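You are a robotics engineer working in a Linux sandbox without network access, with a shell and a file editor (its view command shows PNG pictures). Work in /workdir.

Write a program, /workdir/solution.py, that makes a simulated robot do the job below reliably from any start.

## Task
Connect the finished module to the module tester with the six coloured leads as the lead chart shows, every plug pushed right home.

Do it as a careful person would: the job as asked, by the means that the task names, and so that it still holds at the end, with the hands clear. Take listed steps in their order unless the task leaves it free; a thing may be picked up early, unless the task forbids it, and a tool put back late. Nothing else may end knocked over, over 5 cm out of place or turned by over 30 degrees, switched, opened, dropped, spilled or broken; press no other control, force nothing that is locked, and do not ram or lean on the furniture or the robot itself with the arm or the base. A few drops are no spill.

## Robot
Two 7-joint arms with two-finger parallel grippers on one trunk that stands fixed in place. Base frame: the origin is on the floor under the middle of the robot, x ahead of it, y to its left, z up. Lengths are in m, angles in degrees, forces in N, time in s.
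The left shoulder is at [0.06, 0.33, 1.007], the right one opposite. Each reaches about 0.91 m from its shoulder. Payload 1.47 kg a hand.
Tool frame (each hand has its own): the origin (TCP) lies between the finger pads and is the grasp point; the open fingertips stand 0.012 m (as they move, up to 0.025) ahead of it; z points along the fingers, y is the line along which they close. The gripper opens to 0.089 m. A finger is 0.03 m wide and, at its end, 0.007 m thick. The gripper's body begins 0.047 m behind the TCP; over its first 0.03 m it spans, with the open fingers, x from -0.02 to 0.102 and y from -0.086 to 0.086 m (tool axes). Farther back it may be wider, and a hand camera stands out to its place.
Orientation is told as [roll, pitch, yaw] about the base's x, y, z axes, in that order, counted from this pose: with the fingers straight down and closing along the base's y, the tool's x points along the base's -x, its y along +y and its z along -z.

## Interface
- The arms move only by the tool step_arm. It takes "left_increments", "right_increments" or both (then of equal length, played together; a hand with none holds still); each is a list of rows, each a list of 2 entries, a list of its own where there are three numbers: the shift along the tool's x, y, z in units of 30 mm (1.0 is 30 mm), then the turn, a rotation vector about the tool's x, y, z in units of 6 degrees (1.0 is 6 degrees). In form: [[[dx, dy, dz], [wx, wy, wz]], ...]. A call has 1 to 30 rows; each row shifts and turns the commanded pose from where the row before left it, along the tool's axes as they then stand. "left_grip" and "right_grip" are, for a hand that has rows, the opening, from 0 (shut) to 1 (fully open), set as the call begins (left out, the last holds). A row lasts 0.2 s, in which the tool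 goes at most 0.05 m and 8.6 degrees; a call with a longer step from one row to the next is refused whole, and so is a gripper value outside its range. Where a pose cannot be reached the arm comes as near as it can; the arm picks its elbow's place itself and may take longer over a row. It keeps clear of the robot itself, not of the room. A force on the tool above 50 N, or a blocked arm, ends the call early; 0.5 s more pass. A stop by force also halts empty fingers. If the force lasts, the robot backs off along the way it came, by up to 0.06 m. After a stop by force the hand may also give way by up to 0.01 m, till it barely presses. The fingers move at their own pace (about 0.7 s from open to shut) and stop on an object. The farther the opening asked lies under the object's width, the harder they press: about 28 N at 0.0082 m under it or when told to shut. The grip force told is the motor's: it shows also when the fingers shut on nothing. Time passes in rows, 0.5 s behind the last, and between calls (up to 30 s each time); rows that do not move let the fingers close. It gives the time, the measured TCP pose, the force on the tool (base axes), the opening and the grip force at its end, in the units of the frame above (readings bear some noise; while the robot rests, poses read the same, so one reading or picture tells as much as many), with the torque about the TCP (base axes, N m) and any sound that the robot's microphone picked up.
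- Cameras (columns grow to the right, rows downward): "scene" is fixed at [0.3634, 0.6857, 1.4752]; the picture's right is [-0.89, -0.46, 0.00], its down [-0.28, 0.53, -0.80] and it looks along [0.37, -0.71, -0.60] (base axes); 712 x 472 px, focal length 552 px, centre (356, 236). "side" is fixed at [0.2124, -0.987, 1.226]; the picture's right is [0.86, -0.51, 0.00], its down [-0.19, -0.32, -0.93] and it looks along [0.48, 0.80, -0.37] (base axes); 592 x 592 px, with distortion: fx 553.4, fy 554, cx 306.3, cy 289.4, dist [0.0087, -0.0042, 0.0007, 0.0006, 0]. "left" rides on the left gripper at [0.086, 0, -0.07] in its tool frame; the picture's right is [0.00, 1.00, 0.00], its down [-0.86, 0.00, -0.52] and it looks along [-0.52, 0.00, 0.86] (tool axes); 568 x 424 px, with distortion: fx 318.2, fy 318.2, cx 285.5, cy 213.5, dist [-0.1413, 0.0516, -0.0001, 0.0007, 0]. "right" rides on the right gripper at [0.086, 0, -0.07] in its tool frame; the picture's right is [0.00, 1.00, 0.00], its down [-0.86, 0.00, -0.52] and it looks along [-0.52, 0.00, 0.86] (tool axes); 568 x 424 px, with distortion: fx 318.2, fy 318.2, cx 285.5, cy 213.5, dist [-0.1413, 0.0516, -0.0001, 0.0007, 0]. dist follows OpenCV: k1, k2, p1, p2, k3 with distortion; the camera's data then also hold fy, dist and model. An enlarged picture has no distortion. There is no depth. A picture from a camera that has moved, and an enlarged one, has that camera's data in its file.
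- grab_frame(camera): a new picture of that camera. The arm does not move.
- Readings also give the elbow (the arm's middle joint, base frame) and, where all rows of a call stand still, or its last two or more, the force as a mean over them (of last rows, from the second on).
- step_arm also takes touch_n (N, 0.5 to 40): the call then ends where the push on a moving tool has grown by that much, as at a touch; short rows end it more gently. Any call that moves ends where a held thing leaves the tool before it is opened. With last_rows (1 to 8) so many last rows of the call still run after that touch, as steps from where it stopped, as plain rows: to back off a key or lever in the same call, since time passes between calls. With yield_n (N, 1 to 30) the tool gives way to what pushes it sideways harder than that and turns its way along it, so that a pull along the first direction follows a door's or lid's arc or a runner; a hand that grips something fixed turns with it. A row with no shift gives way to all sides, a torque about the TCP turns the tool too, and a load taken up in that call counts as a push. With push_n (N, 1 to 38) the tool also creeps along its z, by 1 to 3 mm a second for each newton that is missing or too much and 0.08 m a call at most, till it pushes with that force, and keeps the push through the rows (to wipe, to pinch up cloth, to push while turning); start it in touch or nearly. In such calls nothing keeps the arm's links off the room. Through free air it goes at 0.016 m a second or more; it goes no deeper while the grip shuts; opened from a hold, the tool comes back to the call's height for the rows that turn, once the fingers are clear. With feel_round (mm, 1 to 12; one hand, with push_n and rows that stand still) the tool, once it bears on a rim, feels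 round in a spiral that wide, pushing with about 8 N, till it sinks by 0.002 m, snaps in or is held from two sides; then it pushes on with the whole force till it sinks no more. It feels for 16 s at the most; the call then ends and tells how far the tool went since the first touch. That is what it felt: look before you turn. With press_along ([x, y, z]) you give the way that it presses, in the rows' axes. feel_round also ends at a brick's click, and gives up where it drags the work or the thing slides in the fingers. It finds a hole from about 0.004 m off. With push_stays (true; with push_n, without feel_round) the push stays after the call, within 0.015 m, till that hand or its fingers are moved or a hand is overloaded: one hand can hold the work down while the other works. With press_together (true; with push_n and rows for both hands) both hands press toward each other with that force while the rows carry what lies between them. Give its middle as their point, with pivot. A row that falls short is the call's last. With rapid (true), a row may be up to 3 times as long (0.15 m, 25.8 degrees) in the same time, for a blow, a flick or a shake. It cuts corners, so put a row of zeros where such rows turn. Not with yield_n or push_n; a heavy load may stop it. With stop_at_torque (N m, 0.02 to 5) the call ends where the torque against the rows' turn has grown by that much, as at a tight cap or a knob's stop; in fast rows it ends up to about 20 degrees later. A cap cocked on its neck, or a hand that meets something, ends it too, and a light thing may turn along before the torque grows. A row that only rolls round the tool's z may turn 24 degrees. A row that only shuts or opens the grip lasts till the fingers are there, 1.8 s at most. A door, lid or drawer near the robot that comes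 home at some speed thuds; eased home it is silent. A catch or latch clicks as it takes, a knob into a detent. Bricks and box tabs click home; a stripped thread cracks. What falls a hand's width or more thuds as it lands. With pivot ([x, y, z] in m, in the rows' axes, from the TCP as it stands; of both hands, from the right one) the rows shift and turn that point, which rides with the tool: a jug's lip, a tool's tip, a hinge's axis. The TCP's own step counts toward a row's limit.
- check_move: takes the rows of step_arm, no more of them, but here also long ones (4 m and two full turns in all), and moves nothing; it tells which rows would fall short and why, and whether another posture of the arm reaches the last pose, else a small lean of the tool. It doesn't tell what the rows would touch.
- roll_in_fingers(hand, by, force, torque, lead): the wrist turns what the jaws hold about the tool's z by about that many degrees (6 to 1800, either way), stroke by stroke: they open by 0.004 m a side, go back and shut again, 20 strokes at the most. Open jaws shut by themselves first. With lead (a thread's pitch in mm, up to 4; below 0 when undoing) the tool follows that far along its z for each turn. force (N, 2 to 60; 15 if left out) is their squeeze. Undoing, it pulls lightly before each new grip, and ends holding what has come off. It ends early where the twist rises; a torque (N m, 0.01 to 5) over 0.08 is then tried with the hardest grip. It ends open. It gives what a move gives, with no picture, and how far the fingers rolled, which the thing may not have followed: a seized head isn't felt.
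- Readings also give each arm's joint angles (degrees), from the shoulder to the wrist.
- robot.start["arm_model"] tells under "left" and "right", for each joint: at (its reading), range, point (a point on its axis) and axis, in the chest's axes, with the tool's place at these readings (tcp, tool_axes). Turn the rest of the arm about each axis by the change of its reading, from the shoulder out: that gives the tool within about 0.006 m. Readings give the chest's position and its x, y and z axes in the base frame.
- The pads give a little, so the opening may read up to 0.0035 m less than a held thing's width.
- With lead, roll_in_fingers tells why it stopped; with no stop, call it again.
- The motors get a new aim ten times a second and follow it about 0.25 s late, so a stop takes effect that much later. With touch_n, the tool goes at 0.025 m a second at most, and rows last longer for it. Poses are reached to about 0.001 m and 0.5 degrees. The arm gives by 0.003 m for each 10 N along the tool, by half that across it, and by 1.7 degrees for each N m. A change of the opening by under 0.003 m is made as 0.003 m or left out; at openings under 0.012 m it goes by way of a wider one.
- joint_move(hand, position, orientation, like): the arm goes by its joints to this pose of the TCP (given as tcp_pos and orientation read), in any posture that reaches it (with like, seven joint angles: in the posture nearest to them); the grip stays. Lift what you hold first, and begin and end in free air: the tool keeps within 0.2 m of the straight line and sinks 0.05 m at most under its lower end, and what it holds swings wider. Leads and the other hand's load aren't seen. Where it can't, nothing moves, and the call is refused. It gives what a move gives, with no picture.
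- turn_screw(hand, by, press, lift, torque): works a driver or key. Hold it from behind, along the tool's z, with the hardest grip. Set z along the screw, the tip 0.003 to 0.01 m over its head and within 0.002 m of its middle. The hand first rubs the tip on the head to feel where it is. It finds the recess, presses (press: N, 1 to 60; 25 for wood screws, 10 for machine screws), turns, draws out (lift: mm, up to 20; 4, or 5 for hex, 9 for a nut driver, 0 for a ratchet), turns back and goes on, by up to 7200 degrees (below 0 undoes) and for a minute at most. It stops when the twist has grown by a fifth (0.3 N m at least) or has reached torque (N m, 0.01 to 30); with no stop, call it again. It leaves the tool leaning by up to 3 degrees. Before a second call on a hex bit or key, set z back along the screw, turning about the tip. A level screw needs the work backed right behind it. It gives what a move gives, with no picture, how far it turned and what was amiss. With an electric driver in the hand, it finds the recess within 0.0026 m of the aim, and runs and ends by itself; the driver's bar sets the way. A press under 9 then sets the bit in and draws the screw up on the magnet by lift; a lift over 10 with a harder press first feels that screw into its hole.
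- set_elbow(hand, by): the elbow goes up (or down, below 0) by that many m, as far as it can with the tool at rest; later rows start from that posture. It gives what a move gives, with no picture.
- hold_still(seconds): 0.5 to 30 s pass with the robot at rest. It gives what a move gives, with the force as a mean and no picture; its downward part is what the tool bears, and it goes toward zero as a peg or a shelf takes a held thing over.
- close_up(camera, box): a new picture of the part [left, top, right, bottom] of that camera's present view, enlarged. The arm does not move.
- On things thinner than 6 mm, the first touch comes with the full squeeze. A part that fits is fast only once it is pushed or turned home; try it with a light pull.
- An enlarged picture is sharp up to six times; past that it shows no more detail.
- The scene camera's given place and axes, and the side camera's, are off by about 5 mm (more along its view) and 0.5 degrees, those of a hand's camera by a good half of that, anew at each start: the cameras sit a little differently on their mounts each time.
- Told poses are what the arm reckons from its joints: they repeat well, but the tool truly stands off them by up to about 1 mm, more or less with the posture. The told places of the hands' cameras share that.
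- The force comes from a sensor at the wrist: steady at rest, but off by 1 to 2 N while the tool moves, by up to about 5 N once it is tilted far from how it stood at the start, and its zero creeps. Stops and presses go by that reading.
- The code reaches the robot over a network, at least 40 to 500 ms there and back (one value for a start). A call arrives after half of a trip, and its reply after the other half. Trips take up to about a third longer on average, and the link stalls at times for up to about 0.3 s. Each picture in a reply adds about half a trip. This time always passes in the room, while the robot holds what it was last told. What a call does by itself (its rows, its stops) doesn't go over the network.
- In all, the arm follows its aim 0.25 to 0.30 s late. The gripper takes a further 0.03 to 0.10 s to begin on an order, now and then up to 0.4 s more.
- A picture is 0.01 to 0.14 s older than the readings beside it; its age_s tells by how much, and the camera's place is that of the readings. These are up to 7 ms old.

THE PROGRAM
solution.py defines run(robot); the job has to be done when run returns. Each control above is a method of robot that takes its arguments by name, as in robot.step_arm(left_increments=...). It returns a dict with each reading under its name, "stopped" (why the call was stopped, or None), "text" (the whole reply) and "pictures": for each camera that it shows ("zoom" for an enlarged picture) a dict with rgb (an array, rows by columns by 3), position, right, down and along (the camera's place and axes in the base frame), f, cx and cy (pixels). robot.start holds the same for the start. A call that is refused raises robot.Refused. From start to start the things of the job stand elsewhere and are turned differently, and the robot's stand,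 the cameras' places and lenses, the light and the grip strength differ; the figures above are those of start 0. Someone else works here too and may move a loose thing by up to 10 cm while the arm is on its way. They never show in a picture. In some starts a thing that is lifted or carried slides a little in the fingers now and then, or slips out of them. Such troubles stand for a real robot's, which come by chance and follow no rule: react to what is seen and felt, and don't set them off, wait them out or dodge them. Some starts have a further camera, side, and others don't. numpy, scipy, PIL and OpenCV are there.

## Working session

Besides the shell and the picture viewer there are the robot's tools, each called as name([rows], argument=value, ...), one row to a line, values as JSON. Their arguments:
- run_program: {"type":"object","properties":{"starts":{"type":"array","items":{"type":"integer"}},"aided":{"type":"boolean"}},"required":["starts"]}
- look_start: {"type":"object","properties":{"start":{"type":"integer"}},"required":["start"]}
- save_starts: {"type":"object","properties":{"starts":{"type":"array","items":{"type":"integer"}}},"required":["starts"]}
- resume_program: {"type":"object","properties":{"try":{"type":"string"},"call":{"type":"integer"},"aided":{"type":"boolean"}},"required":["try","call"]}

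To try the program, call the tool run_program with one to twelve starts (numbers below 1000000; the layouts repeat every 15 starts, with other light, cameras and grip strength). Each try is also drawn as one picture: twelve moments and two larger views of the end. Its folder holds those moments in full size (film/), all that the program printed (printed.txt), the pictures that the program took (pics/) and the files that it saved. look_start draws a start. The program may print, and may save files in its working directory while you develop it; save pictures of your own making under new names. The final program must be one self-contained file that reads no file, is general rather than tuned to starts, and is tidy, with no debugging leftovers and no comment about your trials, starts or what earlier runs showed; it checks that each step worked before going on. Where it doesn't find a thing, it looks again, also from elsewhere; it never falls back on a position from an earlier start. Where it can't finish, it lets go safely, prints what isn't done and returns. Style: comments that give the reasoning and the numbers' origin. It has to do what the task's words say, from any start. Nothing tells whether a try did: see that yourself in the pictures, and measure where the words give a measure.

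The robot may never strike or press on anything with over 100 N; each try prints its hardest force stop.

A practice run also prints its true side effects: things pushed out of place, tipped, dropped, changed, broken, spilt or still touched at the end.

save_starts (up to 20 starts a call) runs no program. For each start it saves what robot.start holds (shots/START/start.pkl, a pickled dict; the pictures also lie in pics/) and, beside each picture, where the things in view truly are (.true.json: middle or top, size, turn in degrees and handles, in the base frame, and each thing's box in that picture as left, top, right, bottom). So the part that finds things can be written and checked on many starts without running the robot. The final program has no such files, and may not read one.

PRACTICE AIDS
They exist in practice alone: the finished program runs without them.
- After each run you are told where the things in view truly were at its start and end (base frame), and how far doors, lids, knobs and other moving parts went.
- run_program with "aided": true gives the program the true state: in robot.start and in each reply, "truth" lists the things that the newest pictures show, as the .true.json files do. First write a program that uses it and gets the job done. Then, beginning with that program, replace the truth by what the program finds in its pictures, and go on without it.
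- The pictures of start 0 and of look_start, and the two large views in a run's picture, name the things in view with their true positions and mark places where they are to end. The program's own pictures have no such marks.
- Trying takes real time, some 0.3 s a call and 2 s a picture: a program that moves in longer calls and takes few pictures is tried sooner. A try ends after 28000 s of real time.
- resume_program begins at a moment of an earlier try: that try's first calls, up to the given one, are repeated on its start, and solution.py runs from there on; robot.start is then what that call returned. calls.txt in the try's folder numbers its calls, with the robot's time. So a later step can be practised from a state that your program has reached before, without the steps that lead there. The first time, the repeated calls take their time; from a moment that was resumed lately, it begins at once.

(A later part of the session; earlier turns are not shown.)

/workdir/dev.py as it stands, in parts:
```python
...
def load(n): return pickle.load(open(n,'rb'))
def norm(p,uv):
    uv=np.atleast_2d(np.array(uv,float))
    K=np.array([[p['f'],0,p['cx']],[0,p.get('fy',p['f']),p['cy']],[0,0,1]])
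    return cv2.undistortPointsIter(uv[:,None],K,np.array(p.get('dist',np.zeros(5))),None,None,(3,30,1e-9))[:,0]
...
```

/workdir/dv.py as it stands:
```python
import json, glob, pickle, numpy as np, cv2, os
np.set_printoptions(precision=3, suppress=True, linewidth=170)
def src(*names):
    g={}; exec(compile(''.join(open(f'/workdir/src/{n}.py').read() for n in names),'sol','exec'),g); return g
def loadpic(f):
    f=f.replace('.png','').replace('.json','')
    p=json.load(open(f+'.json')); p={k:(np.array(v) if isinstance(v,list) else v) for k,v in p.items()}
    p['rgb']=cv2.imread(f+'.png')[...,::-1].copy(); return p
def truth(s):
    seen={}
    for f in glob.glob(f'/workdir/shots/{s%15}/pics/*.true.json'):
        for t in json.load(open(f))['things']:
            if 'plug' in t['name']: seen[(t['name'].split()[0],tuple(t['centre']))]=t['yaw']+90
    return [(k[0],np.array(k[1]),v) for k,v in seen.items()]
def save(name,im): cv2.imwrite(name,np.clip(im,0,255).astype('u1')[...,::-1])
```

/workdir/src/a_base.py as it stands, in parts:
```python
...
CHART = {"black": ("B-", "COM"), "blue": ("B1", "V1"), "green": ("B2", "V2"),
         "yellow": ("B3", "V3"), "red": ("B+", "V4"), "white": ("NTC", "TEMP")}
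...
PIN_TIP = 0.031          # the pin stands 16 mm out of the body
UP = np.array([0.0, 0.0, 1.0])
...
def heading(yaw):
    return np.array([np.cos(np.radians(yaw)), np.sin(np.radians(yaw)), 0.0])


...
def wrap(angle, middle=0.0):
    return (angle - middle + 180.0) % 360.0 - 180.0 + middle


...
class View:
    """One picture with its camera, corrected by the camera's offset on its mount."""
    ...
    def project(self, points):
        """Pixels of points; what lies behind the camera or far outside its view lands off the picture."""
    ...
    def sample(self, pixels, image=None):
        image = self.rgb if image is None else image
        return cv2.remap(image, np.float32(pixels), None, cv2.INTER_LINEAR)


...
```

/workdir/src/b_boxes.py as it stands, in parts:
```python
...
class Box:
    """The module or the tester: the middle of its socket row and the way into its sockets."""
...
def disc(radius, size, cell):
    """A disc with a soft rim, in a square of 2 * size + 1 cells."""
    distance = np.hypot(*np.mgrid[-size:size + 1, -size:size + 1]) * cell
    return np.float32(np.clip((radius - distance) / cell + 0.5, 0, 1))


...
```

View /workdir/v/m.png

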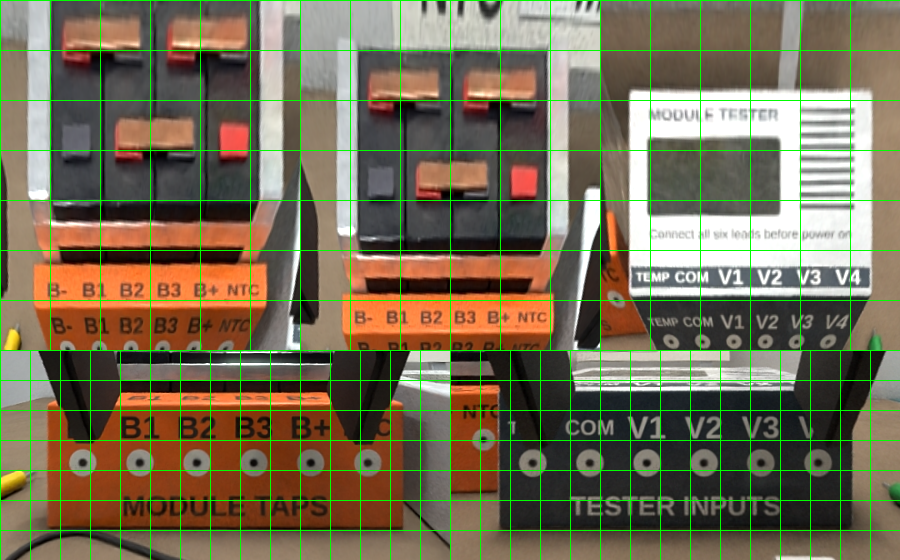

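```bash
cd /workdir; cat > src/c_plugs.py <<'EOF'


# ---------------------------------------------------------------- seeing the plugs

# Tint (log red/green, log blue/green) of the leads, counted from the bench's brown so that a
# camera's colour cast drops out. Black and white share the tint of grey.
TINTS = {"blue": (-0.65, 0.79), "green": (-0.86, -0.35), "yellow": (0.03, -1.2), "red": (0.85, 0.12)}
GREY_TINT = (-0.14, 0.18)

# The plug's three convex parts, each as (place along the axis, radius): cone, body and pin.
PLUG_PARTS = (((-0.025, 0.0028), (-0.015, 0.0042)),
              ((-0.015, 0.0064), (-0.0141, 0.0074), (0.0145, 0.0074), (0.015, 0.0069)),
              ((0.015, 0.002), (0.028, 0.002), (0.030, 0.0014), (PIN_TIP, 0.0004)))
CELL = 0.001             # of the maps of the bench seen from above


def ramp(value, low, high):
    return np.clip((value - low) / (high - low), 0, 1)


def tint_and_light(rgb):
    logs = np.log(rgb + 5)
    return logs[..., [0, 2]] - logs[..., 1:2], logs.mean(-1)


def colour_maps(view, bench_tint):
    """For the bench and for each lead colour, how much each pixel looks like it (0 to 1)."""
    tint, light = tint_and_light(cv2.GaussianBlur(view.rgb, (0, 0), 0.8))
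    calm = tint_and_light(cv2.GaussianBlur(view.rgb, (0, 0), 1.5))[0] - bench_tint
    tint = tint - bench_tint
    maps = {"bench": ramp(np.linalg.norm(calm, axis=-1), 0.15, 0.09)}
    for colour, own in TINTS.items():
        share = tint @ own / np.dot(own, own)
        aside = np.abs(tint @ (own[1], -own[0])) / np.dot(own, own)
        least = 0.4 if colour == "blue" else 0.25          # grey lies a quarter of the way to blue
        maps[colour] = ramp(share, least, least + 0.3) * ramp(aside / np.maximum(share, 0.01), 0.55, 0.35)
    # A shadow keeps the bench's tint, so it is not taken for black; light is judged against the bench nearby.
    weight = np.float32(maps["bench"])
    usual = np.average(light, weights=weight + 1e-4)
    nearby = cv2.GaussianBlur(weight * (light - usual), (0, 0), 20) / (cv2.GaussianBlur(weight, (0, 0), 20) + 0.05)
    light = light - usual - nearby
    grey = ramp(np.linalg.norm(calm - GREY_TINT, axis=-1), 0.20, 0.12)
    maps["black"] = grey * ramp(light, 0.0, -0.2)
    maps["white"] = grey * ramp(light, 0.05, 0.25)
    return {name: np.float32(image) for name, image in maps.items()}


class Plug:
    """A plug: the middle of its body, and the yaw and the rise (degrees) of the way its pin points."""

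    def __init__(self, colour, centre, yaw, rise=0.0):
        self.colour, self.centre, self.yaw, self.rise = colour, np.asarray(centre), yaw, rise
        self.axes = Rotation.from_euler("ZY", [yaw, -rise], degrees=True).as_matrix()
        self.along = self.axes[:, 0]
        self.tip = self.centre + PIN_TIP * self.along

    def moved(self, by):
        """Shifted along, across and up its own axes, and turned in yaw and rise."""
        return Plug(self.colour, self.centre + self.axes @ by[:3], self.yaw + by[3], self.rise + by[4])

    def place(self, points):
        return self.centre + points @ self.axes.T


def outline(view, plug):
    """Points on the plug's outline in this view (in the plug's axes), and their outward normals in pixels."""
    angles = np.linspace(0, 2 * np.pi, 32, endpoint=False)
    hulls = []
    for part in PLUG_PARTS:
        points = np.vstack([np.column_stack([np.full(32, s), r * np.cos(angles), r * np.sin(angles)])
                            for s, r in part])
        pixels = np.float32(view.project(plug.place(points)))
        order = cv2.convexHull(pixels, returnPoints=False)[:, 0]
        hulls.append((points[order], pixels[order]))
    rim, normals, parts = [], [], []
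    for part, (points, pixels) in enumerate(hulls):
        others = [other for _, other in hulls if other is not pixels]
        for a, b, p, q in zip(points, np.roll(points, -1, 0), pixels, np.roll(pixels, -1, 0)):
            normal = np.array([q[1] - p[1], p[0] - q[0]]) / np.linalg.norm(q - p)
            normal *= np.sign(normal @ (p - pixels.mean(0)))
            count = max(1, round(np.linalg.norm(b - a) / 0.0015))
            for share in (np.arange(count) + 0.5) / count:
                at = (p + share * (q - p)).tolist()
                if all(cv2.pointPolygonTest(other, at, True) < -2 for other in others):
                    rim.append(a + share * (b - a))
                    normals.append(normal)
                    parts.append(part)
    return np.array(rim), np.array(normals), np.array(parts)


def find_edges(view, own, plug, span):
    """Seek the true edge within span (m) of each point of the plug's outline.

    A wide search follows the map of the plug's own colour, which other things' edges cannot
    mislead; the last, narrow one takes the sharpest change of any colour, and includes the pin.
    """
    rim, normals, parts = outline(view, plug)
    scale = view.focal[0] / ((plug.centre - view.at) @ view.axes[:, 2])      # pixels a metre
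    steps = np.linspace(-span, span, 41)
    pixels = view.project(plug.place(rim))
    lines = pixels[:, None] + steps[:, None] * scale * normals[:, None]
    if span > 0.0012:
        gap = max(0.0006 * scale, 1.0) * normals[:, None]
        strength = (view.sample(lines - gap, own) - view.sample(lines + gap, own)) * (parts < 2)[:, None]
    else:
        soft, gap = np.sqrt(cv2.GaussianBlur(view.rgb, (0, 0), 1.0)), 1.5 * normals[:, None]
        strength = np.linalg.norm(view.sample(lines - gap, soft) - view.sample(lines + gap, soft), axis=-1) / 2
    best = np.argmax(strength * (1 - 0.4 * (steps / span) ** 2), axis=1)
    each = np.arange(len(rim))
    weights = ramp(strength[each, best], 0.2, 0.6) * (best > 0) * (best < 40)
    return rim, normals / scale, lines[each, best], weights, parts


def fit_plug(sights, guess, spread):
    """Fit the plug's outline to (view, own colour's map) pairs.

    spread is how far off the guess may be: along, across, up (m), yaw and rise (degrees).
    Gives the plug and the share of its body's outline that lies on a true edge.
    """
    spread, change = np.array(spread), np.zeros(5)
    for span in (0.007, 0.005, 0.003, 0.002, 0.0009, 0.0009):
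        edges = [(view, *find_edges(view, own, guess.moved(change * spread), span)) for view, own in sights]

        def misses(x):
            plug = guess.moved(x * spread)
            return np.concatenate([((view.project(plug.place(rim)) - found) * normals).sum(1)
                                   for view, rim, normals, found, _, _ in edges])

        weights, parts = (np.concatenate([edge[k] for edge in edges]) for k in (4, 5))
        slack = span / 4

        def misfit(x):
            # Neighbouring points err together, hence the halved weight; stray edges count ever less.
            error = misses(x) / slack
            return np.r_[0.5 * weights * np.sign(error) * np.sqrt(np.log1p(error ** 2)), x]

        change = least_squares(misfit, change, max_nfev=12).x
    on_edge = (weights > 0.3) & (np.abs(misses(change)) < 0.0005)
    return guess.moved(change * spread), on_edge[parts < 2].mean()


def filling(view, own, plug):
    """How much of the plug's body shows its colour."""
    along, across = np.meshgrid(np.linspace(-0.012, 0.012, 9), np.linspace(-0.004, 0.004, 5))
    inside = np.stack([along, across, 0 * along], -1)
    return view.sample(view.project(plug.place(inside)), own).mean()


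def patches(angle, *rectangles):
    """A kernel that averages over rectangles (from, to along; from, to across; mm) turned by angle."""
    x, y = np.mgrid[-46:47, -46:47]
    along, across = x * np.cos(angle) + y * np.sin(angle), y * np.cos(angle) - x * np.sin(angle)
    kernel = sum((a <= along) & (along <= b) & (c <= across) & (across <= d) for a, b, c, d in rectangles)
    return np.float32(kernel / kernel.sum())


class BenchMap:
    """A picture redrawn as the bench seen from above, at the height of a lying plug's axis."""

    def __init__(self, view, maps, hidden, middle, half_size):
        steps = np.arange(-half_size, half_size, CELL)
        self.points = middle + np.stack([*np.meshgrid(steps, steps, indexing="ij"), np.zeros([len(steps)] * 2)], -1)
        pixels = view.project(self.points)
        # Beyond 60 degrees from straight down a plug is too far drawn out to be told by its shape.
        steep = np.linalg.norm(self.points - view.at, axis=-1) < 2 * (view.at[2] - middle[2])
        self.seen = view.sample(pixels, np.float32(~hidden)) * steep
        self.maps = {name: view.sample(pixels, image) * self.seen for name, image in maps.items()}

    def plugs(self, colour):
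        """The plugs of one colour that lie here, the surest first.

        A plug is a patch of its colour as large as the body, with bench about it, that ends
        bluntly on the pin's side and runs on as a cord on the other.
        """
        own = self.maps[colour]
        solid = cv2.blur(own, (9, 9)) > 0.6                # cords are too thin to pass this
        cut = np.pad(np.stack([own, self.maps["bench"], self.seen]), ((0, 0), (46, 46), (46, 46)))
        solid &= cv2.blur(self.maps["bench"], (51, 51)) > 0.2
        rows, columns = np.nonzero(solid[::2, ::2])
        if len(rows) == 0:
            return []
        windows = np.lib.stride_tricks.sliding_window_view(cut, (93, 93), (1, 2))
        scores = []
        for first in range(0, len(rows), 200):
            near = windows[:, 2 * rows[first:first + 200], 2 * columns[first:first + 200]].reshape(3, -1, 93 * 93)
            (body, left, right, nose, cord), (*_, bench), (shown, *_) = (
                np.moveaxis((layer @ kernels).reshape(len(layer), 36, -1), -1, 0)
                for layer, kernels in zip(near, (PLUG_KERNELS, BENCH_KERNELS, SEEN_KERNELS)))
            score = body - 0.3 * (left + right) - 0.7 * nose + 0.4 * np.minimum(cord, 0.4)
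            scores.append(score * (body > 0.55) * (bench > 0.3) * (shown > 0.85))
        scores = np.vstack(scores)
        found = []
        for k in np.argsort(-scores.max(1)):
            centre = self.points[2 * rows[k], 2 * columns[k]]
            if scores[k].max() < 0.55:
                break
            if all(abs((centre - p.centre) @ p.axes[:, 1]) > 0.012 or abs((centre - p.centre) @ p.along) > 0.03
                   for p in found):
                found.append(Plug(colour, centre, wrap(10.0 * scores[k].argmax())))
                found[-1].score = scores[k].max()
        return found

    def lies_over(self, upper, lower):
        """The area (cells) in which one lead's cord fills a gap in the other's."""
        top, under = (np.uint8(self.maps[colour] > 0.4) for colour in (upper, lower))
        bridged = cv2.morphologyEx(under, cv2.MORPH_CLOSE, np.uint8(disc(7, 7, 1) > 0.5))
        return int((bridged & top & ~under).sum())


def kernels(*zones):
    """For each of 36 yaws, one flat averaging kernel a zone."""
    return np.column_stack([patches(np.radians(10 * k), *zone).ravel() for k in range(36) for zone in zones])


PLUG_KERNELS = kernels([(-14, 14, -6, 6)], [(-14, 14, 11, 16)], [(-14, 14, -16, -11)],
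                       [(21, 30, -8, -4), (21, 30, 4, 8), (36, 44, -4, 4)], [(-44, -20, -4, 4)])
BENCH_KERNELS = kernels([(-25, 25, 12, 22), (-25, 25, -22, -12)])
SEEN_KERNELS = kernels([(-30, 25, -8, 8)])
EOF
cat > t5.py <<'EOF'
from dv import *
import time
globals().update(src('a_base','b_boxes','c_plugs'))
def corners(b,d0,d1,w,h): return np.array([b.middle+d*b.inward+s*w*b.left+(z-0.045)*UP for d in (d0,d1) for s in (-1,1) for z in (0,h)])
out=[]
for s in (2,5,8,9,11):
    boxes,offs=pickle.load(open(f'runs/006_start{s}/cal.pkl','rb')); T=truth(s); B={k:Box(k,*v) for k,v in boxes.items()}
    for h in ('left','right'):
        for k,f in enumerate(sorted(glob.glob(f'runs/006_start{s}/pics/*{h}.png'))[-3:]):
            v=View(loadpic(f),offs[h])
            if k==0:
                X,Y=np.meshgrid(np.arange(.55,.64,.004),v.at[1]+np.arange(-.1,.1,.004)); bt=np.median(tint_and_light(v.sample(v.project(np.stack([X,Y,X*0+.74],-1))))[0].reshape(-1,2),0)
            t=time.time(); maps=colour_maps(v,bt); hid=np.zeros(v.rgb.shape[:2],'u1')
            for c in (corners(B['tester'],0,.205,.118,.092),corners(B['module'],0,.04,.118,.085),corners(B['module'],0.04,.25,.115,.118)):
                cv2.fillConvexPoly(hid,cv2.convexHull(np.int32(v.project(c))),1)
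            hid[265:,20:185]=1; hid[265:,395:560]=1
            mid=v.at+v.axes[:,2]*(0.7475-v.at[2])/v.axes[2,2]
            bm=BenchMap(v,maps,hid>0,mid,0.25); txt=[]
            im=v.rgb.copy()
            for c in CHART:
                for p in bm.plugs(c):
                    tt=[(np.linalg.norm(q[:2]-0.003*heading(y)[:2]-p.centre[:2]),wrap(p.yaw-y)) for cc,q,y in T if cc==c]
                    d,a=min(tt) if tt else (9,0)
                    txt.append(f'{c[:3]} {p.score:.2f} '+(f'{d*1000:.0f}mm {a:.0f}d' if d<0.03 else f'?? {p.centre[0]:.2f},{p.centre[1]:.2f},{p.yaw:.0f}'))
            ov=[f'{a[:3]}>{b[:3]} {bm.lies_over(a,b)}' for a in CHART for b in CHART if a!=b and bm.lies_over(a,b)>3]
            print(s,h,k,f'{time.time()-t:.1f}s','; '.join(txt),'|',' '.join(ov))
EOF
python3 t5.py
```

```text
2 left 0 0.5s bla 1.08 2mm 4d; bla 1.07 2mm 4d; bla 0.94 ?? 0.48,-0.14,-80; bla 0.80 ?? 0.49,0.11,-70; bla 0.79 ?? 0.49,0.08,70; bla 0.78 ?? 0.49,0.04,70; bla 0.75 ?? 0.49,0.14,-70; bla 0.74 ?? 0.49,0.25,60; bla 0.74 ?? 0.49,0.01,70; bla 0.73 ?? 0.49,0.18,70; bla 0.70 ?? 0.49,0.22,60; bla 0.70 ?? 0.49,-0.02,-60; bla 0.68 ?? 0.49,-0.05,-60; bla 0.67 ?? 0.49,-0.09,-60; bla 0.61 ?? 0.49,0.28,-60; bla 0.61 ?? 0.48,0.32,80; yel 1.13 2mm 12d; yel 1.09 6mm 2d; yel 0.79 29mm 162d; yel 0.58 ?? 0.58,0.30,-50; yel 0.58 ?? 0.75,0.33,160 | blu>bla 9 whi>bla 7
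2 left 1 0.4s bla 1.10 ?? 0.53,0.57,10; bla 0.80 ?? 0.79,0.56,100; bla 0.72 ?? 0.49,0.40,-100; bla 0.70 ?? 0.71,0.57,20; bla 0.66 ?? 0.49,0.46,100; bla 0.65 ?? 0.49,0.35,-80; blu 1.16 1mm 9d; blu 1.15 5mm 9d; blu 0.69 26mm -161d; yel 1.16 1mm 2d; yel 1.16 2mm 2d; yel 0.77 ?? 0.76,0.33,150; yel 0.74 ?? 0.75,0.27,150; whi 0.85 ?? 0.78,0.57,10 | blu>bla 146 whi>bla 6
2 left 2 0.4s bla 0.92 ?? 1.07,0.17,-80; bla 0.84 ?? 0.85,0.57,-120; blu 1.16 1mm -1d; blu 1.16 0mm -1d; blu 1.01 ?? 0.84,0.59,60; blu 0.58 ?? 0.70,0.58,60; yel 1.16 1mm 2d; yel 1.16 1mm 2d; yel 0.72 30mm -178d; whi 1.15 ?? 1.04,0.15,90; whi 1.12 ?? 1.06,0.11,-10; whi 1.08 ?? 1.09,0.56,-170; whi 0.87 ?? 0.97,0.57,-10; whi 0.73 ?? 1.18,0.24,-90; whi 0.65 ?? 0.94,0.57,-150 | blu>bla 393 whi>bla 6
2 right 0 0.4s bla 1.11 2mm -6d; bla 1.09 2mm -6d; bla 0.97 ?? 0.49,0.06,80; bla 0.92 ?? 0.49,-0.40,-70; bla 0.74 ?? 0.49,-0.18,-70; bla 0.73 ?? 0.49,-0.14,70; bla 0.73 ?? 0.49,-0.21,70; bla 0.72 ?? 0.49,-0.11,70; bla 0.72 ?? 0.49,-0.24,60; bla 0.70 ?? 0.49,-0.27,-70; bla 0.69 ?? 0.49,-0.08,70; bla 0.68 ?? 0.49,-0.03,60; bla 0.67 ?? 0.49,-0.30,60; bla 0.66 ?? 0.49,-0.01,60; bla 0.66 ?? 0.49,0.02,60; bla 0.65 ?? 0.49,-0.37,70; bla 0.65 ?? 0.49,-0.32,-70; gre 1.16 2mm -7d; gre 0.60 ?? 0.76,-0.37,160; red 1.01 13mm 10d; whi 1.16 ?? 0.61,-0.19,120; whi 1.15 ?? 0.56,-0.22,130; whi 0.73 ?? 0.69,-0.33,-60; whi 0.68 ?? 0.69,-0.38,30; whi 0.62 ?? 0.65,-0.28,-70 | bla>whi 5 gre>whi 7 whi>bla 37 whi>gre 15
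2 right 1 0.5s bla 1.07 ?? 0.49,-0.40,80; bla 0.84 ?? 0.49,-0.43,70; bla 0.82 ?? 0.75,-0.62,-10; bla 0.78 ?? 0.49,-0.60,-80; bla 0.74 ?? 0.88,-0.62,-10; bla 0.71 ?? 0.51,-0.62,-170; bla 0.71 ?? 0.49,-0.57,-60; bla 0.67 ?? 0.49,-0.47,60; bla 0.67 ?? 0.49,-0.52,-60; bla 0.66 ?? 0.69,-0.62,-10; bla 0.66 ?? 0.49,-0.54,60; bla 0.65 ?? 0.60,-0.62,-170; bla 0.63 ?? 0.55,-0.62,10; bla 0.62 ?? 0.49,-0.50,-60; bla 0.61 ?? 0.64,-0.62,170; bla 0.60 ?? 0.72,-0.62,-10; gre 1.16 3mm 2d; gre 1.16 4mm 3d; gre 0.75 29mm 162d; gre 0.72 28mm 163d; red 1.16 2mm 0d; red 1.16 2mm 0d; red 0.72 29mm 160d; red 0.61 28mm 170d; whi 1.16 ?? 0.61,-0.19,120; whi 1.15 ?? 0.56,-0.22,130; whi 0.73 ?? 0.68,-0.33,-60; whi 0.61 ?? 0.69,-0.38,40 | bla>whi 5 gre>whi 18 whi>gre 9
2 right 2 0.4s bla 0.89 ?? 0.70,-0.62,-180; bla 0.85 ?? 1.05,-0.62,-180; bla 0.85 ?? 1.10,-0.62,-10; bla 0.84 ?? 0.96,-0.62,10; bla 0.68 ?? 0.79,-0.62,10; bla 0.67 ?? 0.73,-0.62,10; bla 0.66 ?? 0.86,-0.62,-10; bla 0.63 ?? 0.93,-0.62,170; bla 0.62 ?? 0.89,-0.62,170; bla 0.61 ?? 0.83,-0.62,170; gre 1.16 1mm 3d; gre 1.16 2mm 2d; gre 0.56 ?? 0.78,-0.32,-180; red 0.59 8mm 110d; whi 0.86 ?? 1.01,-0.21,-170; whi 0.76 ?? 1.04,-0.21,-80 | whi>bla 23
5 left 0 0.4s bla 0.94 2mm 2d; bla 0.92 5mm 1d; bla 0.88 ?? 0.49,-0.08,-80; bla 0.82 ?? 0.48,0.38,80; bla 0.69 ?? 0.49,0.31,60; bla 0.66 ?? 0.49,-0.04,-60; bla 0.66 ?? 0.49,0.07,-60; bla 0.66 ?? 0.49,0.24,-60; bla 0.65 ?? 0.49,0.26,60; bla 0.65 ?? 0.49,-0.00,60; bla 0.65 ?? 0.49,0.11,-60; bla 0.65 ?? 0.49,0.14,-60; bla 0.65 ?? 0.49,0.02,60; bla 0.64 ?? 0.49,0.19,60; bla 0.64 ?? 0.49,0.29,60; bla 0.64 ?? 0.49,0.16,-60; bla 0.62 ?? 0.49,0.34,60; bla 0.56 ?? 0.49,0.04,70; yel 1.13 4mm 2d; yel 1.11 3mm 7d; yel 0.83 27mm 162d; yel 0.81 28mm 157d; yel 0.76 ?? 0.57,0.37,170; yel 0.72 ?? 0.68,0.39,170; yel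 0.68 ?? 0.72,0.38,-170; yel 0.57 ?? 0.67,0.35,-180; yel 0.56 ?? 0.64,0.35,-20 | bla>blu 6 blu>bla 81 yel>bla 24 yel>blu 12 whi>bla 746
5 left 1 0.4s bla 0.97 ?? 0.72,0.62,-130; bla 0.93 ?? 0.49,0.37,-80; bla 0.84 ?? 0.53,0.62,-20; bla 0.80 ?? 0.49,0.40,-100; bla 0.71 ?? 0.49,0.50,70; bla 0.67 ?? 0.49,0.47,-60; bla 0.62 ?? 0.49,0.44,60; bla 0.62 ?? 0.50,0.61,-170; bla 0.62 ?? 0.49,0.57,-60; blu 1.15 2mm 1d; blu 1.15 4mm -1d; blu 0.89 ?? 0.56,0.63,70; blu 0.77 ?? 0.70,0.62,-130; blu 0.62 26mm -171d; yel 1.16 2mm 2d; yel 1.16 3mm -3d; yel 0.74 29mm 162d; yel 0.69 29mm -163d; whi 0.95 ?? 0.86,0.61,-170 | bla>blu 6 blu>bla 1368 yel>bla 18 whi>bla 139
5 left 2 0.3s bla 0.88 ?? 0.85,0.62,-110; bla 0.64 ?? 0.69,0.62,-120; blu 1.16 0mm 1d; blu 1.16 1mm -1d; blu 1.02 ?? 0.84,0.63,-120; blu 0.95 ?? 0.70,0.63,-100; yel 1.16 1mm -3d; yel 1.16 3mm 2d; whi 1.08 ?? 1.04,0.62,-170; whi 0.93 ?? 1.10,0.62,-40; whi 0.86 ?? 0.96,0.62,-20; whi 0.66 ?? 1.09,0.62,-10 | blu>bla 612
5 right 0 0.4s bla 1.10 1mm 2d; bla 1.07 1mm 1d; bla 0.99 ?? 0.48,0.12,80; bla 0.77 ?? 0.49,-0.11,70; bla 0.76 ?? 0.49,-0.06,70; bla 0.75 ?? 0.49,-0.14,60; bla 0.74 ?? 0.49,-0.02,-70; bla 0.73 ?? 0.49,-0.17,60; bla 0.70 ?? 0.49,-0.20,60; bla 0.70 ?? 0.49,0.01,60; bla 0.70 ?? 0.49,0.04,60; bla 0.69 ?? 0.49,0.07,60; bla 0.68 ?? 0.49,-0.22,-60; bla 0.66 ?? 0.49,-0.26,60; bla 0.65 ?? 0.49,-0.29,-60; bla 0.64 ?? 0.49,-0.31,60; bla 0.63 ?? 0.49,-0.34,-70; bla 0.62 ?? 0.48,0.09,70; gre 1.15 3mm -5d; gre 1.05 7mm -2d; gre 0.73 ?? 0.63,-0.35,-170; gre 0.69 29mm -155d; gre 0.56 ?? 0.68,-0.35,170; whi 1.16 ?? 0.58,-0.17,90; whi 1.16 ?? 0.64,-0.18,90; whi 0.66 ?? 0.64,-0.21,-80 | bla>whi 8 gre>whi 5 red>gre 31 whi>bla 559 whi>gre 19
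5 right 1 0.4s bla 0.93 ?? 0.49,-0.55,-90; bla 0.93 ?? 0.49,-0.39,60; bla 0.84 ?? 0.76,-0.57,10; bla 0.83 ?? 0.51,-0.57,-170; bla 0.79 ?? 0.49,-0.42,70; bla 0.72 ?? 0.49,-0.36,70; bla 0.68 ?? 0.49,-0.50,60; bla 0.67 ?? 0.49,-0.45,-60; bla 0.66 ?? 0.68,-0.57,170; bla 0.66 ?? 0.49,-0.47,60; bla 0.65 ?? 0.62,-0.57,170; bla 0.63 ?? 0.72,-0.57,10; bla 0.62 ?? 0.57,-0.57,170; bla 0.61 ?? 0.65,-0.58,-160; gre 1.16 4mm 5d; gre 1.16 2mm -2d; gre 0.66 27mm -165d; gre 0.63 29mm 178d; red 1.16 7mm -2d; red 1.16 5mm -2d; red 0.84 24mm -162d; red 0.79 26mm -162d; whi 1.16 ?? 0.64,-0.17,90; whi 1.16 ?? 0.58,-0.17,90; whi 0.58 ?? 0.63,-0.20,-90 | gre>whi 27 whi>bla 282 whi>gre 13 whi>red 28
5 right 2 0.3s bla 0.88 ?? 0.70,-0.57,170; bla 0.85 ?? 0.97,-0.57,10; bla 0.67 ?? 0.79,-0.57,10; bla 0.67 ?? 0.92,-0.57,170; bla 0.66 ?? 0.73,-0.57,10; bla 0.66 ?? 0.87,-0.58,-10; bla 0.65 ?? 0.83,-0.57,10; gre 1.00 1mm 178d; red 1.16 1mm -2d; red 1.16 1mm -2d; red 0.59 29mm -172d; whi 1.11 ?? 1.05,-0.12,10; whi 0.87 ?? 1.03,-0.16,-10; whi 0.86 ?? 0.99,-0.16,-180; whi 0.86 ?? 0.99,-0.14,-180; whi 0.85 ?? 1.04,-0.15,-90; whi 0.68 ?? 1.02,-0.13,30 | whi>bla 268
8 left 0 0.3s bla 1.02 1mm 1d; bla 1.00 2mm 1d; bla 0.88 ?? 0.48,-0.03,-90; bla 0.78 ?? 0.49,0.44,60; bla 0.71 ?? 0.49,0.22,60; bla 0.68 ?? 0.49,0.15,-60; bla 0.68 ?? 0.49,0.19,-60; bla 0.68 ?? 0.49,0.37,60; bla 0.67 ?? 0.49,0.27,60; bla 0.66 ?? 0.49,0.10,-60; bla 0.66 ?? 0.49,0.24,-70; bla 0.66 ?? 0.49,0.05,60; bla 0.66 ?? 0.49,0.03,-60; bla 0.65 ?? 0.49,0.13,60; bla 0.65 ?? 0.49,-0.00,-60; bla 0.65 ?? 0.49,0.08,60; bla 0.65 ?? 0.49,0.31,60; yel 1.16 3mm 4d; yel 1.11 2mm 3d; yel 0.75 28mm 164d; yel 0.57 ?? 0.68,0.35,-180; whi 1.14 ?? 0.63,-0.01,100; whi 1.01 2mm -175d | bla>whi 4 blu>bla 205 whi>bla 77
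8 left 1 0.3s bla 1.06 ?? 0.49,0.43,-80; bla 0.94 ?? 0.70,0.69,70; bla 0.89 ?? 0.72,0.67,-130; bla 0.86 ?? 0.54,0.67,-90; bla 0.75 ?? 0.53,0.67,-20; bla 0.58 ?? 0.49,0.54,70; bla 0.56 ?? 0.49,0.50,-70; blu 1.16 2mm -2d; blu 1.16 3mm -2d; blu 1.05 ?? 0.57,0.69,70; blu 0.85 ?? 0.71,0.68,-130; yel 1.16 1mm 4d; yel 1.16 1mm 3d; yel 0.67 ?? 0.68,0.35,170; yel 0.64 30mm -166d; whi 1.05 ?? 0.81,0.67,-160; whi 0.94 ?? 0.88,0.67,-30; whi 0.80 ?? 0.61,0.69,-150; whi 0.67 ?? 0.86,0.66,-30 | blu>bla 1218
8 left 2 0.3s bla 0.94 ?? 0.85,0.67,-120; bla 0.71 ?? 0.84,0.70,70; bla 0.70 ?? 0.69,0.67,-100; blu 1.02 ?? 0.71,0.69,80; blu 0.99 ?? 0.84,0.68,-120; yel 0.58 8mm 104d; whi 1.09 ?? 1.00,0.67,-160; whi 0.94 ?? 1.10,0.67,-10; whi 0.86 ?? 0.95,0.67,-20; whi 0.67 ?? 1.05,0.66,-150; whi 0.64 ?? 0.75,0.71,60; whi 0.62 ?? 0.89,0.67,-170; whi 0.57 ?? 1.04,0.67,-20 | blu>bla 470 whi>bla 14
8 right 0 0.4s bla 1.10 2mm 1d; bla 1.07 2mm 1d; bla 0.94 ?? 0.49,0.16,80; bla 0.91 ?? 0.49,-0.30,-80; bla 0.68 ?? 0.49,-0.08,-60; bla 0.68 ?? 0.49,-0.12,-60; bla 0.68 ?? 0.49,-0.04,-60; bla 0.68 ?? 0.49,0.00,60; bla 0.67 ?? 0.49,0.07,-60; bla 0.67 ?? 0.49,-0.27,-60; bla 0.66 ?? 0.49,-0.24,-60; bla 0.66 ?? 0.49,-0.22,60; bla 0.66 ?? 0.49,0.05,60; bla 0.66 ?? 0.49,-0.14,-60; bla 0.66 ?? 0.49,-0.19,-60; bla 0.64 ?? 0.49,0.12,60; bla 0.63 ?? 0.49,0.09,-60; bla 0.60 ?? 0.49,-0.01,-60; whi 1.16 ?? 0.64,-0.02,110; whi 1.15 2mm -5d; whi 0.70 ?? 0.65,-0.05,-60; whi 0.67 ?? 0.67,-0.22,30; whi 0.63 ?? 0.66,-0.10,-80 | whi>bla 24
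8 right 1 0.3s bla 0.93 ?? 0.49,-0.38,100; bla 0.81 ?? 0.49,-0.41,100; bla 0.81 ?? 0.49,-0.35,70; bla 0.79 ?? 0.78,-0.53,10; bla 0.77 ?? 0.49,-0.50,-100; bla 0.72 ?? 0.52,-0.53,-170; bla 0.68 ?? 0.49,-0.44,60; bla 0.66 ?? 0.49,-0.47,60; bla 0.63 ?? 0.59,-0.52,170; bla 0.63 ?? 0.65,-0.53,170; bla 0.62 ?? 0.55,-0.52,10; bla 0.61 ?? 0.69,-0.53,-10; bla 0.61 ?? 0.75,-0.53,-10; bla 0.61 ?? 0.49,-0.31,90; bla 0.58 ?? 0.62,-0.52,10; gre 1.15 9mm 1d; gre 1.14 ?? 0.93,-0.27,10; gre 0.82 ?? 0.90,-0.28,170; gre 0.77 23mm 161d; red 1.16 4mm 2d; red 1.15 4mm 2d; red 0.75 27mm -158d; red 0.74 27mm -158d; red 0.63 ?? 0.59,-0.45,-150; whi 0.75 ?? 0.65,-0.07,100; whi 0.61 ?? 0.66,-0.10,-80 | whi>bla 42
8 right 2 0.3s bla 0.86 ?? 0.70,-0.53,-180; bla 0.76 ?? 0.98,-0.53,-10; bla 0.65 ?? 0.78,-0.53,-170; bla 0.64 ?? 0.81,-0.53,-10; bla 0.64 ?? 0.73,-0.52,10; bla 0.63 ?? 0.95,-0.52,10; bla 0.63 ?? 0.87,-0.53,-10; bla 0.60 ?? 0.90,-0.52,10; gre 1.16 ?? 0.92,-0.27,10; gre 1.16 6mm 1d; gre 0.71 25mm 161d; gre 0.67 ?? 0.89,-0.28,170; red 1.16 1mm 2d; red 0.65 6mm -138d; whi 0.86 ?? 1.03,-0.11,0; whi 0.86 ?? 0.99,-0.11,-180; whi 0.85 ?? 1.04,-0.09,80 | 
9 left 0 0.3s bla 1.14 1mm -1d; bla 1.11 1mm -1d; bla 0.90 ?? 0.49,-0.14,-80; bla 0.79 ?? 0.49,0.33,70; bla 0.75 ?? 0.49,0.16,-70; bla 0.73 ?? 0.49,0.27,60; bla 0.71 ?? 0.49,0.19,-70; bla 0.71 ?? 0.49,0.11,60; bla 0.71 ?? 0.49,0.22,60; bla 0.71 ?? 0.49,0.08,-60; bla 0.69 ?? 0.49,0.06,-60; bla 0.68 ?? 0.49,0.04,-70; bla 0.66 ?? 0.49,0.01,60; bla 0.66 ?? 0.49,-0.10,-60; bla 0.65 ?? 0.49,-0.02,-60; bla 0.65 ?? 0.49,-0.06,-60; bla 0.59 ?? 0.49,0.29,-60; bla 0.58 ?? 0.49,0.13,80; whi 1.08 ?? 0.63,-0.13,110; whi 0.78 ?? 0.57,-0.14,-60 | whi>bla 45
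9 left 1 0.3s bla 1.07 ?? 0.53,0.57,10; bla 0.97 ?? 0.49,0.54,100; bla 0.86 ?? 0.49,0.40,-100; bla 0.77 ?? 0.49,0.35,-80; bla 0.76 ?? 0.49,0.46,70; bla 0.68 ?? 0.49,0.43,-60; bla 0.67 ?? 0.49,0.51,-60; blu 1.14 4mm -3d; blu 1.14 7mm -3d; blu 0.69 25mm 167d; blu 0.67 27mm -173d; yel 1.15 8mm -4d; yel 1.12 6mm -4d; yel 0.85 24mm -164d; yel 0.81 26mm -164d; yel 0.70 ?? 0.70,0.26,-140; yel 0.68 ?? 0.76,0.23,-160; whi 0.75 ?? 0.77,0.57,0 | bla>whi 4 blu>bla 744
9 left 2 0.3s bla 0.70 ?? 0.84,0.57,-120; blu 1.16 4mm -3d; blu 1.16 2mm -3d; blu 0.89 ?? 0.83,0.58,-120; yel 1.16 3mm -4d; yel 1.16 3mm -4d; yel 0.72 29mm -164d; yel 0.66 28mm -164d; whi 0.98 ?? 1.04,0.15,100; whi 0.86 ?? 0.98,0.57,-10; whi 0.82 ?? 1.06,0.12,-30; whi 0.72 ?? 1.10,0.57,20; whi 0.65 ?? 0.95,0.57,-150 | blu>bla 829
9 right 0 0.3s bla 1.15 1mm -1d; bla 1.09 2mm -1d; bla 0.92 ?? 0.49,0.07,80; bla 0.88 ?? 0.49,-0.40,-80; bla 0.76 ?? 0.49,-0.35,70; bla 0.76 ?? 0.49,-0.30,-70; bla 0.67 ?? 0.49,-0.10,-60; bla 0.67 ?? 0.49,0.02,60; bla 0.66 ?? 0.49,-0.03,60; bla 0.66 ?? 0.49,-0.15,60; bla 0.66 ?? 0.49,-0.13,60; bla 0.66 ?? 0.49,-0.18,60; bla 0.66 ?? 0.49,-0.06,-60; bla 0.66 ?? 0.49,-0.23,-60; bla 0.65 ?? 0.49,-0.01,-60; bla 0.65 ?? 0.49,-0.25,60; bla 0.62 ?? 0.49,-0.21,-60; gre 1.15 4mm -4d; gre 1.15 5mm -3d; gre 0.74 26mm -163d; gre 0.72 27mm -164d; gre 0.66 ?? 0.49,-0.38,170; red 0.74 ?? 0.70,-0.39,-160; red 0.73 ?? 0.78,-0.37,10; whi 1.16 ?? 0.63,-0.13,110; whi 1.16 ?? 0.57,-0.14,110 | bla>whi 7 gre>bla 471 whi>bla 214
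9 right 1 0.4s bla 0.99 ?? 0.49,-0.41,100; bla 0.83 ?? 0.49,-0.37,80; bla 0.81 ?? 0.49,-0.61,-80; bla 0.79 ?? 0.74,-0.62,10; bla 0.75 ?? 0.51,-0.62,-30; bla 0.74 ?? 0.86,-0.62,-180; bla 0.67 ?? 0.53,-0.62,-20; bla 0.67 ?? 0.49,-0.53,60; bla 0.65 ?? 0.49,-0.56,-60; bla 0.65 ?? 0.49,-0.44,60; bla 0.65 ?? 0.49,-0.47,60; bla 0.65 ?? 0.49,-0.50,60; bla 0.63 ?? 0.71,-0.62,10; bla 0.62 ?? 0.64,-0.62,170; bla 0.61 ?? 0.61,-0.62,170; bla 0.61 ?? 0.58,-0.62,170; bla 0.57 ?? 0.49,-0.57,-70; gre 1.16 3mm -3d; gre 1.16 2mm 6d; gre 0.62 28mm -164d; gre 0.58 27mm -173d; red 1.16 7mm -2d; red 1.16 7mm -2d; red 0.85 25mm -162d; red 0.85 23mm -162d; red 0.57 ?? 0.68,-0.40,-120 | gre>bla 82 gre>whi 9 whi>bla 122
9 right 2 0.3s bla 0.89 ?? 0.70,-0.62,-180; bla 0.84 ?? 0.96,-0.62,-10; bla 0.79 ?? 1.04,-0.62,-180; bla 0.77 ?? 1.10,-0.62,10; bla 0.65 ?? 0.76,-0.62,10; bla 0.64 ?? 0.86,-0.62,170; bla 0.64 ?? 0.89,-0.63,-10; bla 0.62 ?? 0.83,-0.62,170; bla 0.61 ?? 0.93,-0.62,170; bla 0.61 ?? 0.79,-0.62,10; red 1.16 2mm -2d; red 1.16 3mm -2d; red 0.70 28mm -162d; red 0.62 29mm -172d; whi 0.86 ?? 1.03,-0.21,0; whi 0.86 ?? 1.00,-0.21,-170; whi 0.75 ?? 1.04,-0.20,60 | whi>bla 49
11 left 0 0.3s bla 0.95 2mm 4d; bla 0.89 ?? 0.49,0.34,70; bla 0.87 ?? 0.49,-0.12,-80; bla 0.80 1mm 4d; bla 0.67 ?? 0.49,0.09,-60; bla 0.66 ?? 0.49,0.18,60; bla 0.66 ?? 0.49,0.06,-60; bla 0.66 ?? 0.49,0.03,-60; bla 0.66 ?? 0.49,0.13,-60; bla 0.66 ?? 0.49,-0.03,60; bla 0.65 ?? 0.49,0.23,-60; bla 0.65 ?? 0.49,0.27,-60; bla 0.65 ?? 0.49,-0.09,-60; bla 0.65 ?? 0.49,0.01,60; bla 0.65 ?? 0.49,-0.06,-60; bla 0.64 ?? 0.49,0.29,60; bla 0.64 ?? 0.49,0.20,-60; bla 0.60 ?? 0.49,0.32,-60; bla 0.57 ?? 0.49,0.15,-60; yel 0.80 ?? 0.78,0.28,-20; yel 0.79 ?? 0.78,0.34,-20; yel 0.75 ?? 0.64,0.33,150; yel 0.59 ?? 0.70,0.31,-30; yel 0.58 ?? 0.66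,0.32,160; yel 0.56 ?? 0.75,0.29,170; whi 1.16 ?? 0.55,-0.07,80; whi 1.16 ?? 0.61,-0.09,80; whi 0.72 ?? 0.60,-0.12,-110 | bla>whi 11 blu>bla 98 whi>bla 559
11 left 1 0.3s bla 0.94 ?? 0.70,0.57,-130; bla 0.85 ?? 0.53,0.57,-20; bla 0.84 ?? 0.49,0.35,-90; bla 0.79 ?? 0.49,0.38,-70; bla 0.73 ?? 0.50,0.56,-160; bla 0.72 ?? 0.49,0.54,100; bla 0.70 ?? 0.49,0.47,70; bla 0.68 ?? 0.49,0.42,70; bla 0.66 ?? 0.49,0.51,-60; blu 1.15 3mm -1d; blu 1.15 5mm 0d; blu 0.86 ?? 0.56,0.58,70; blu 0.80 ?? 0.69,0.57,-130; blu 0.60 27mm -171d; yel 1.16 6mm 10d; yel 1.15 8mm 9d; yel 0.83 23mm -161d; yel 0.80 26mm -160d | blu>bla 1291 whi>bla 101
11 left 2 0.3s bla 0.93 ?? 0.84,0.57,-110; blu 1.16 1mm 0d; blu 1.16 1mm -1d; blu 1.02 ?? 0.84,0.60,60; blu 0.92 ?? 0.83,0.58,-120; blu 0.77 ?? 0.70,0.58,-100; yel 1.16 2mm 0d; yel 1.16 4mm -1d; yel 0.69 27mm -161d; yel 0.68 29mm 160d; whi 1.08 ?? 1.06,0.57,-170; whi 0.93 ?? 1.11,0.57,-10; whi 0.85 ?? 0.97,0.57,-20 | blu>bla 1306
11 right 0 0.4s bla 1.03 4mm 4d; bla 0.98 6mm 174d; bla 0.91 ?? 0.49,0.08,80; bla 0.87 ?? 0.49,-0.39,-90; bla 0.67 ?? 0.49,-0.12,60; bla 0.67 ?? 0.49,0.02,60; bla 0.66 ?? 0.49,-0.02,60; bla 0.66 ?? 0.49,-0.16,60; bla 0.66 ?? 0.49,-0.34,60; bla 0.66 ?? 0.49,-0.19,60; bla 0.66 ?? 0.49,-0.28,-60; bla 0.65 ?? 0.49,-0.31,-60; bla 0.65 ?? 0.49,-0.08,60; bla 0.65 ?? 0.49,-0.05,60; bla 0.65 ?? 0.49,0.04,60; bla 0.64 ?? 0.49,-0.22,60; bla 0.60 ?? 0.49,-0.25,-60; gre 1.15 1mm -7d; gre 1.10 2mm -7d; gre 0.70 30mm -167d; gre 0.59 ?? 0.62,-0.34,-130; red 0.75 ?? 0.69,-0.33,-100; whi 1.16 ?? 0.61,-0.08,80; whi 1.16 ?? 0.55,-0.07,80 | bla>whi 46 whi>bla 820
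11 right 1 0.4s bla 0.97 ?? 0.49,-0.38,80; bla 0.86 ?? 0.49,-0.41,-90; bla 0.85 ?? 0.74,-0.62,-10; bla 0.83 ?? 0.50,-0.62,-30; bla 0.75 ?? 0.49,-0.49,70; bla 0.72 ?? 0.53,-0.62,-20; bla 0.70 ?? 0.49,-0.60,-90; bla 0.66 ?? 0.49,-0.53,-60; bla 0.65 ?? 0.49,-0.57,-60; bla 0.65 ?? 0.70,-0.62,10; bla 0.63 ?? 0.57,-0.62,10; bla 0.63 ?? 0.65,-0.62,10; bla 0.62 ?? 0.61,-0.62,160; gre 1.16 1mm 3d; gre 1.16 2mm 3d; red 1.16 8mm 6d; red 1.16 6mm 6d; red 0.86 23mm 176d; red 0.81 26mm -164d; red 0.71 ?? 0.69,-0.33,-110 | gre>bla 283 whi>bla 674
11 right 2 0.3s bla 0.91 ?? 0.70,-0.62,-180; bla 0.84 ?? 0.96,-0.62,-10; bla 0.84 ?? 1.10,-0.62,10; bla 0.82 ?? 1.07,-0.62,170; bla 0.67 ?? 0.78,-0.62,10; bla 0.66 ?? 0.92,-0.62,-10; bla 0.65 ?? 0.88,-0.62,10; bla 0.65 ?? 0.73,-0.63,-160; bla 0.65 ?? 0.81,-0.62,10; bla 0.63 ?? 0.85,-0.62,170; red 1.16 2mm 6d; red 1.16 3mm -4d; red 0.71 28mm -164d; red 0.68 28mm 166d; whi 0.91 ?? 1.05,-0.18,20; whi 0.86 ?? 1.03,-0.21,0; whi 0.86 ?? 0.98,-0.21,-170; whi 0.85 ?? 0.98,-0.19,170; whi 0.81 ?? 1.04,-0.20,-90; whi 0.72 ?? 0.97,-0.20,90 | whi>bla 365
```

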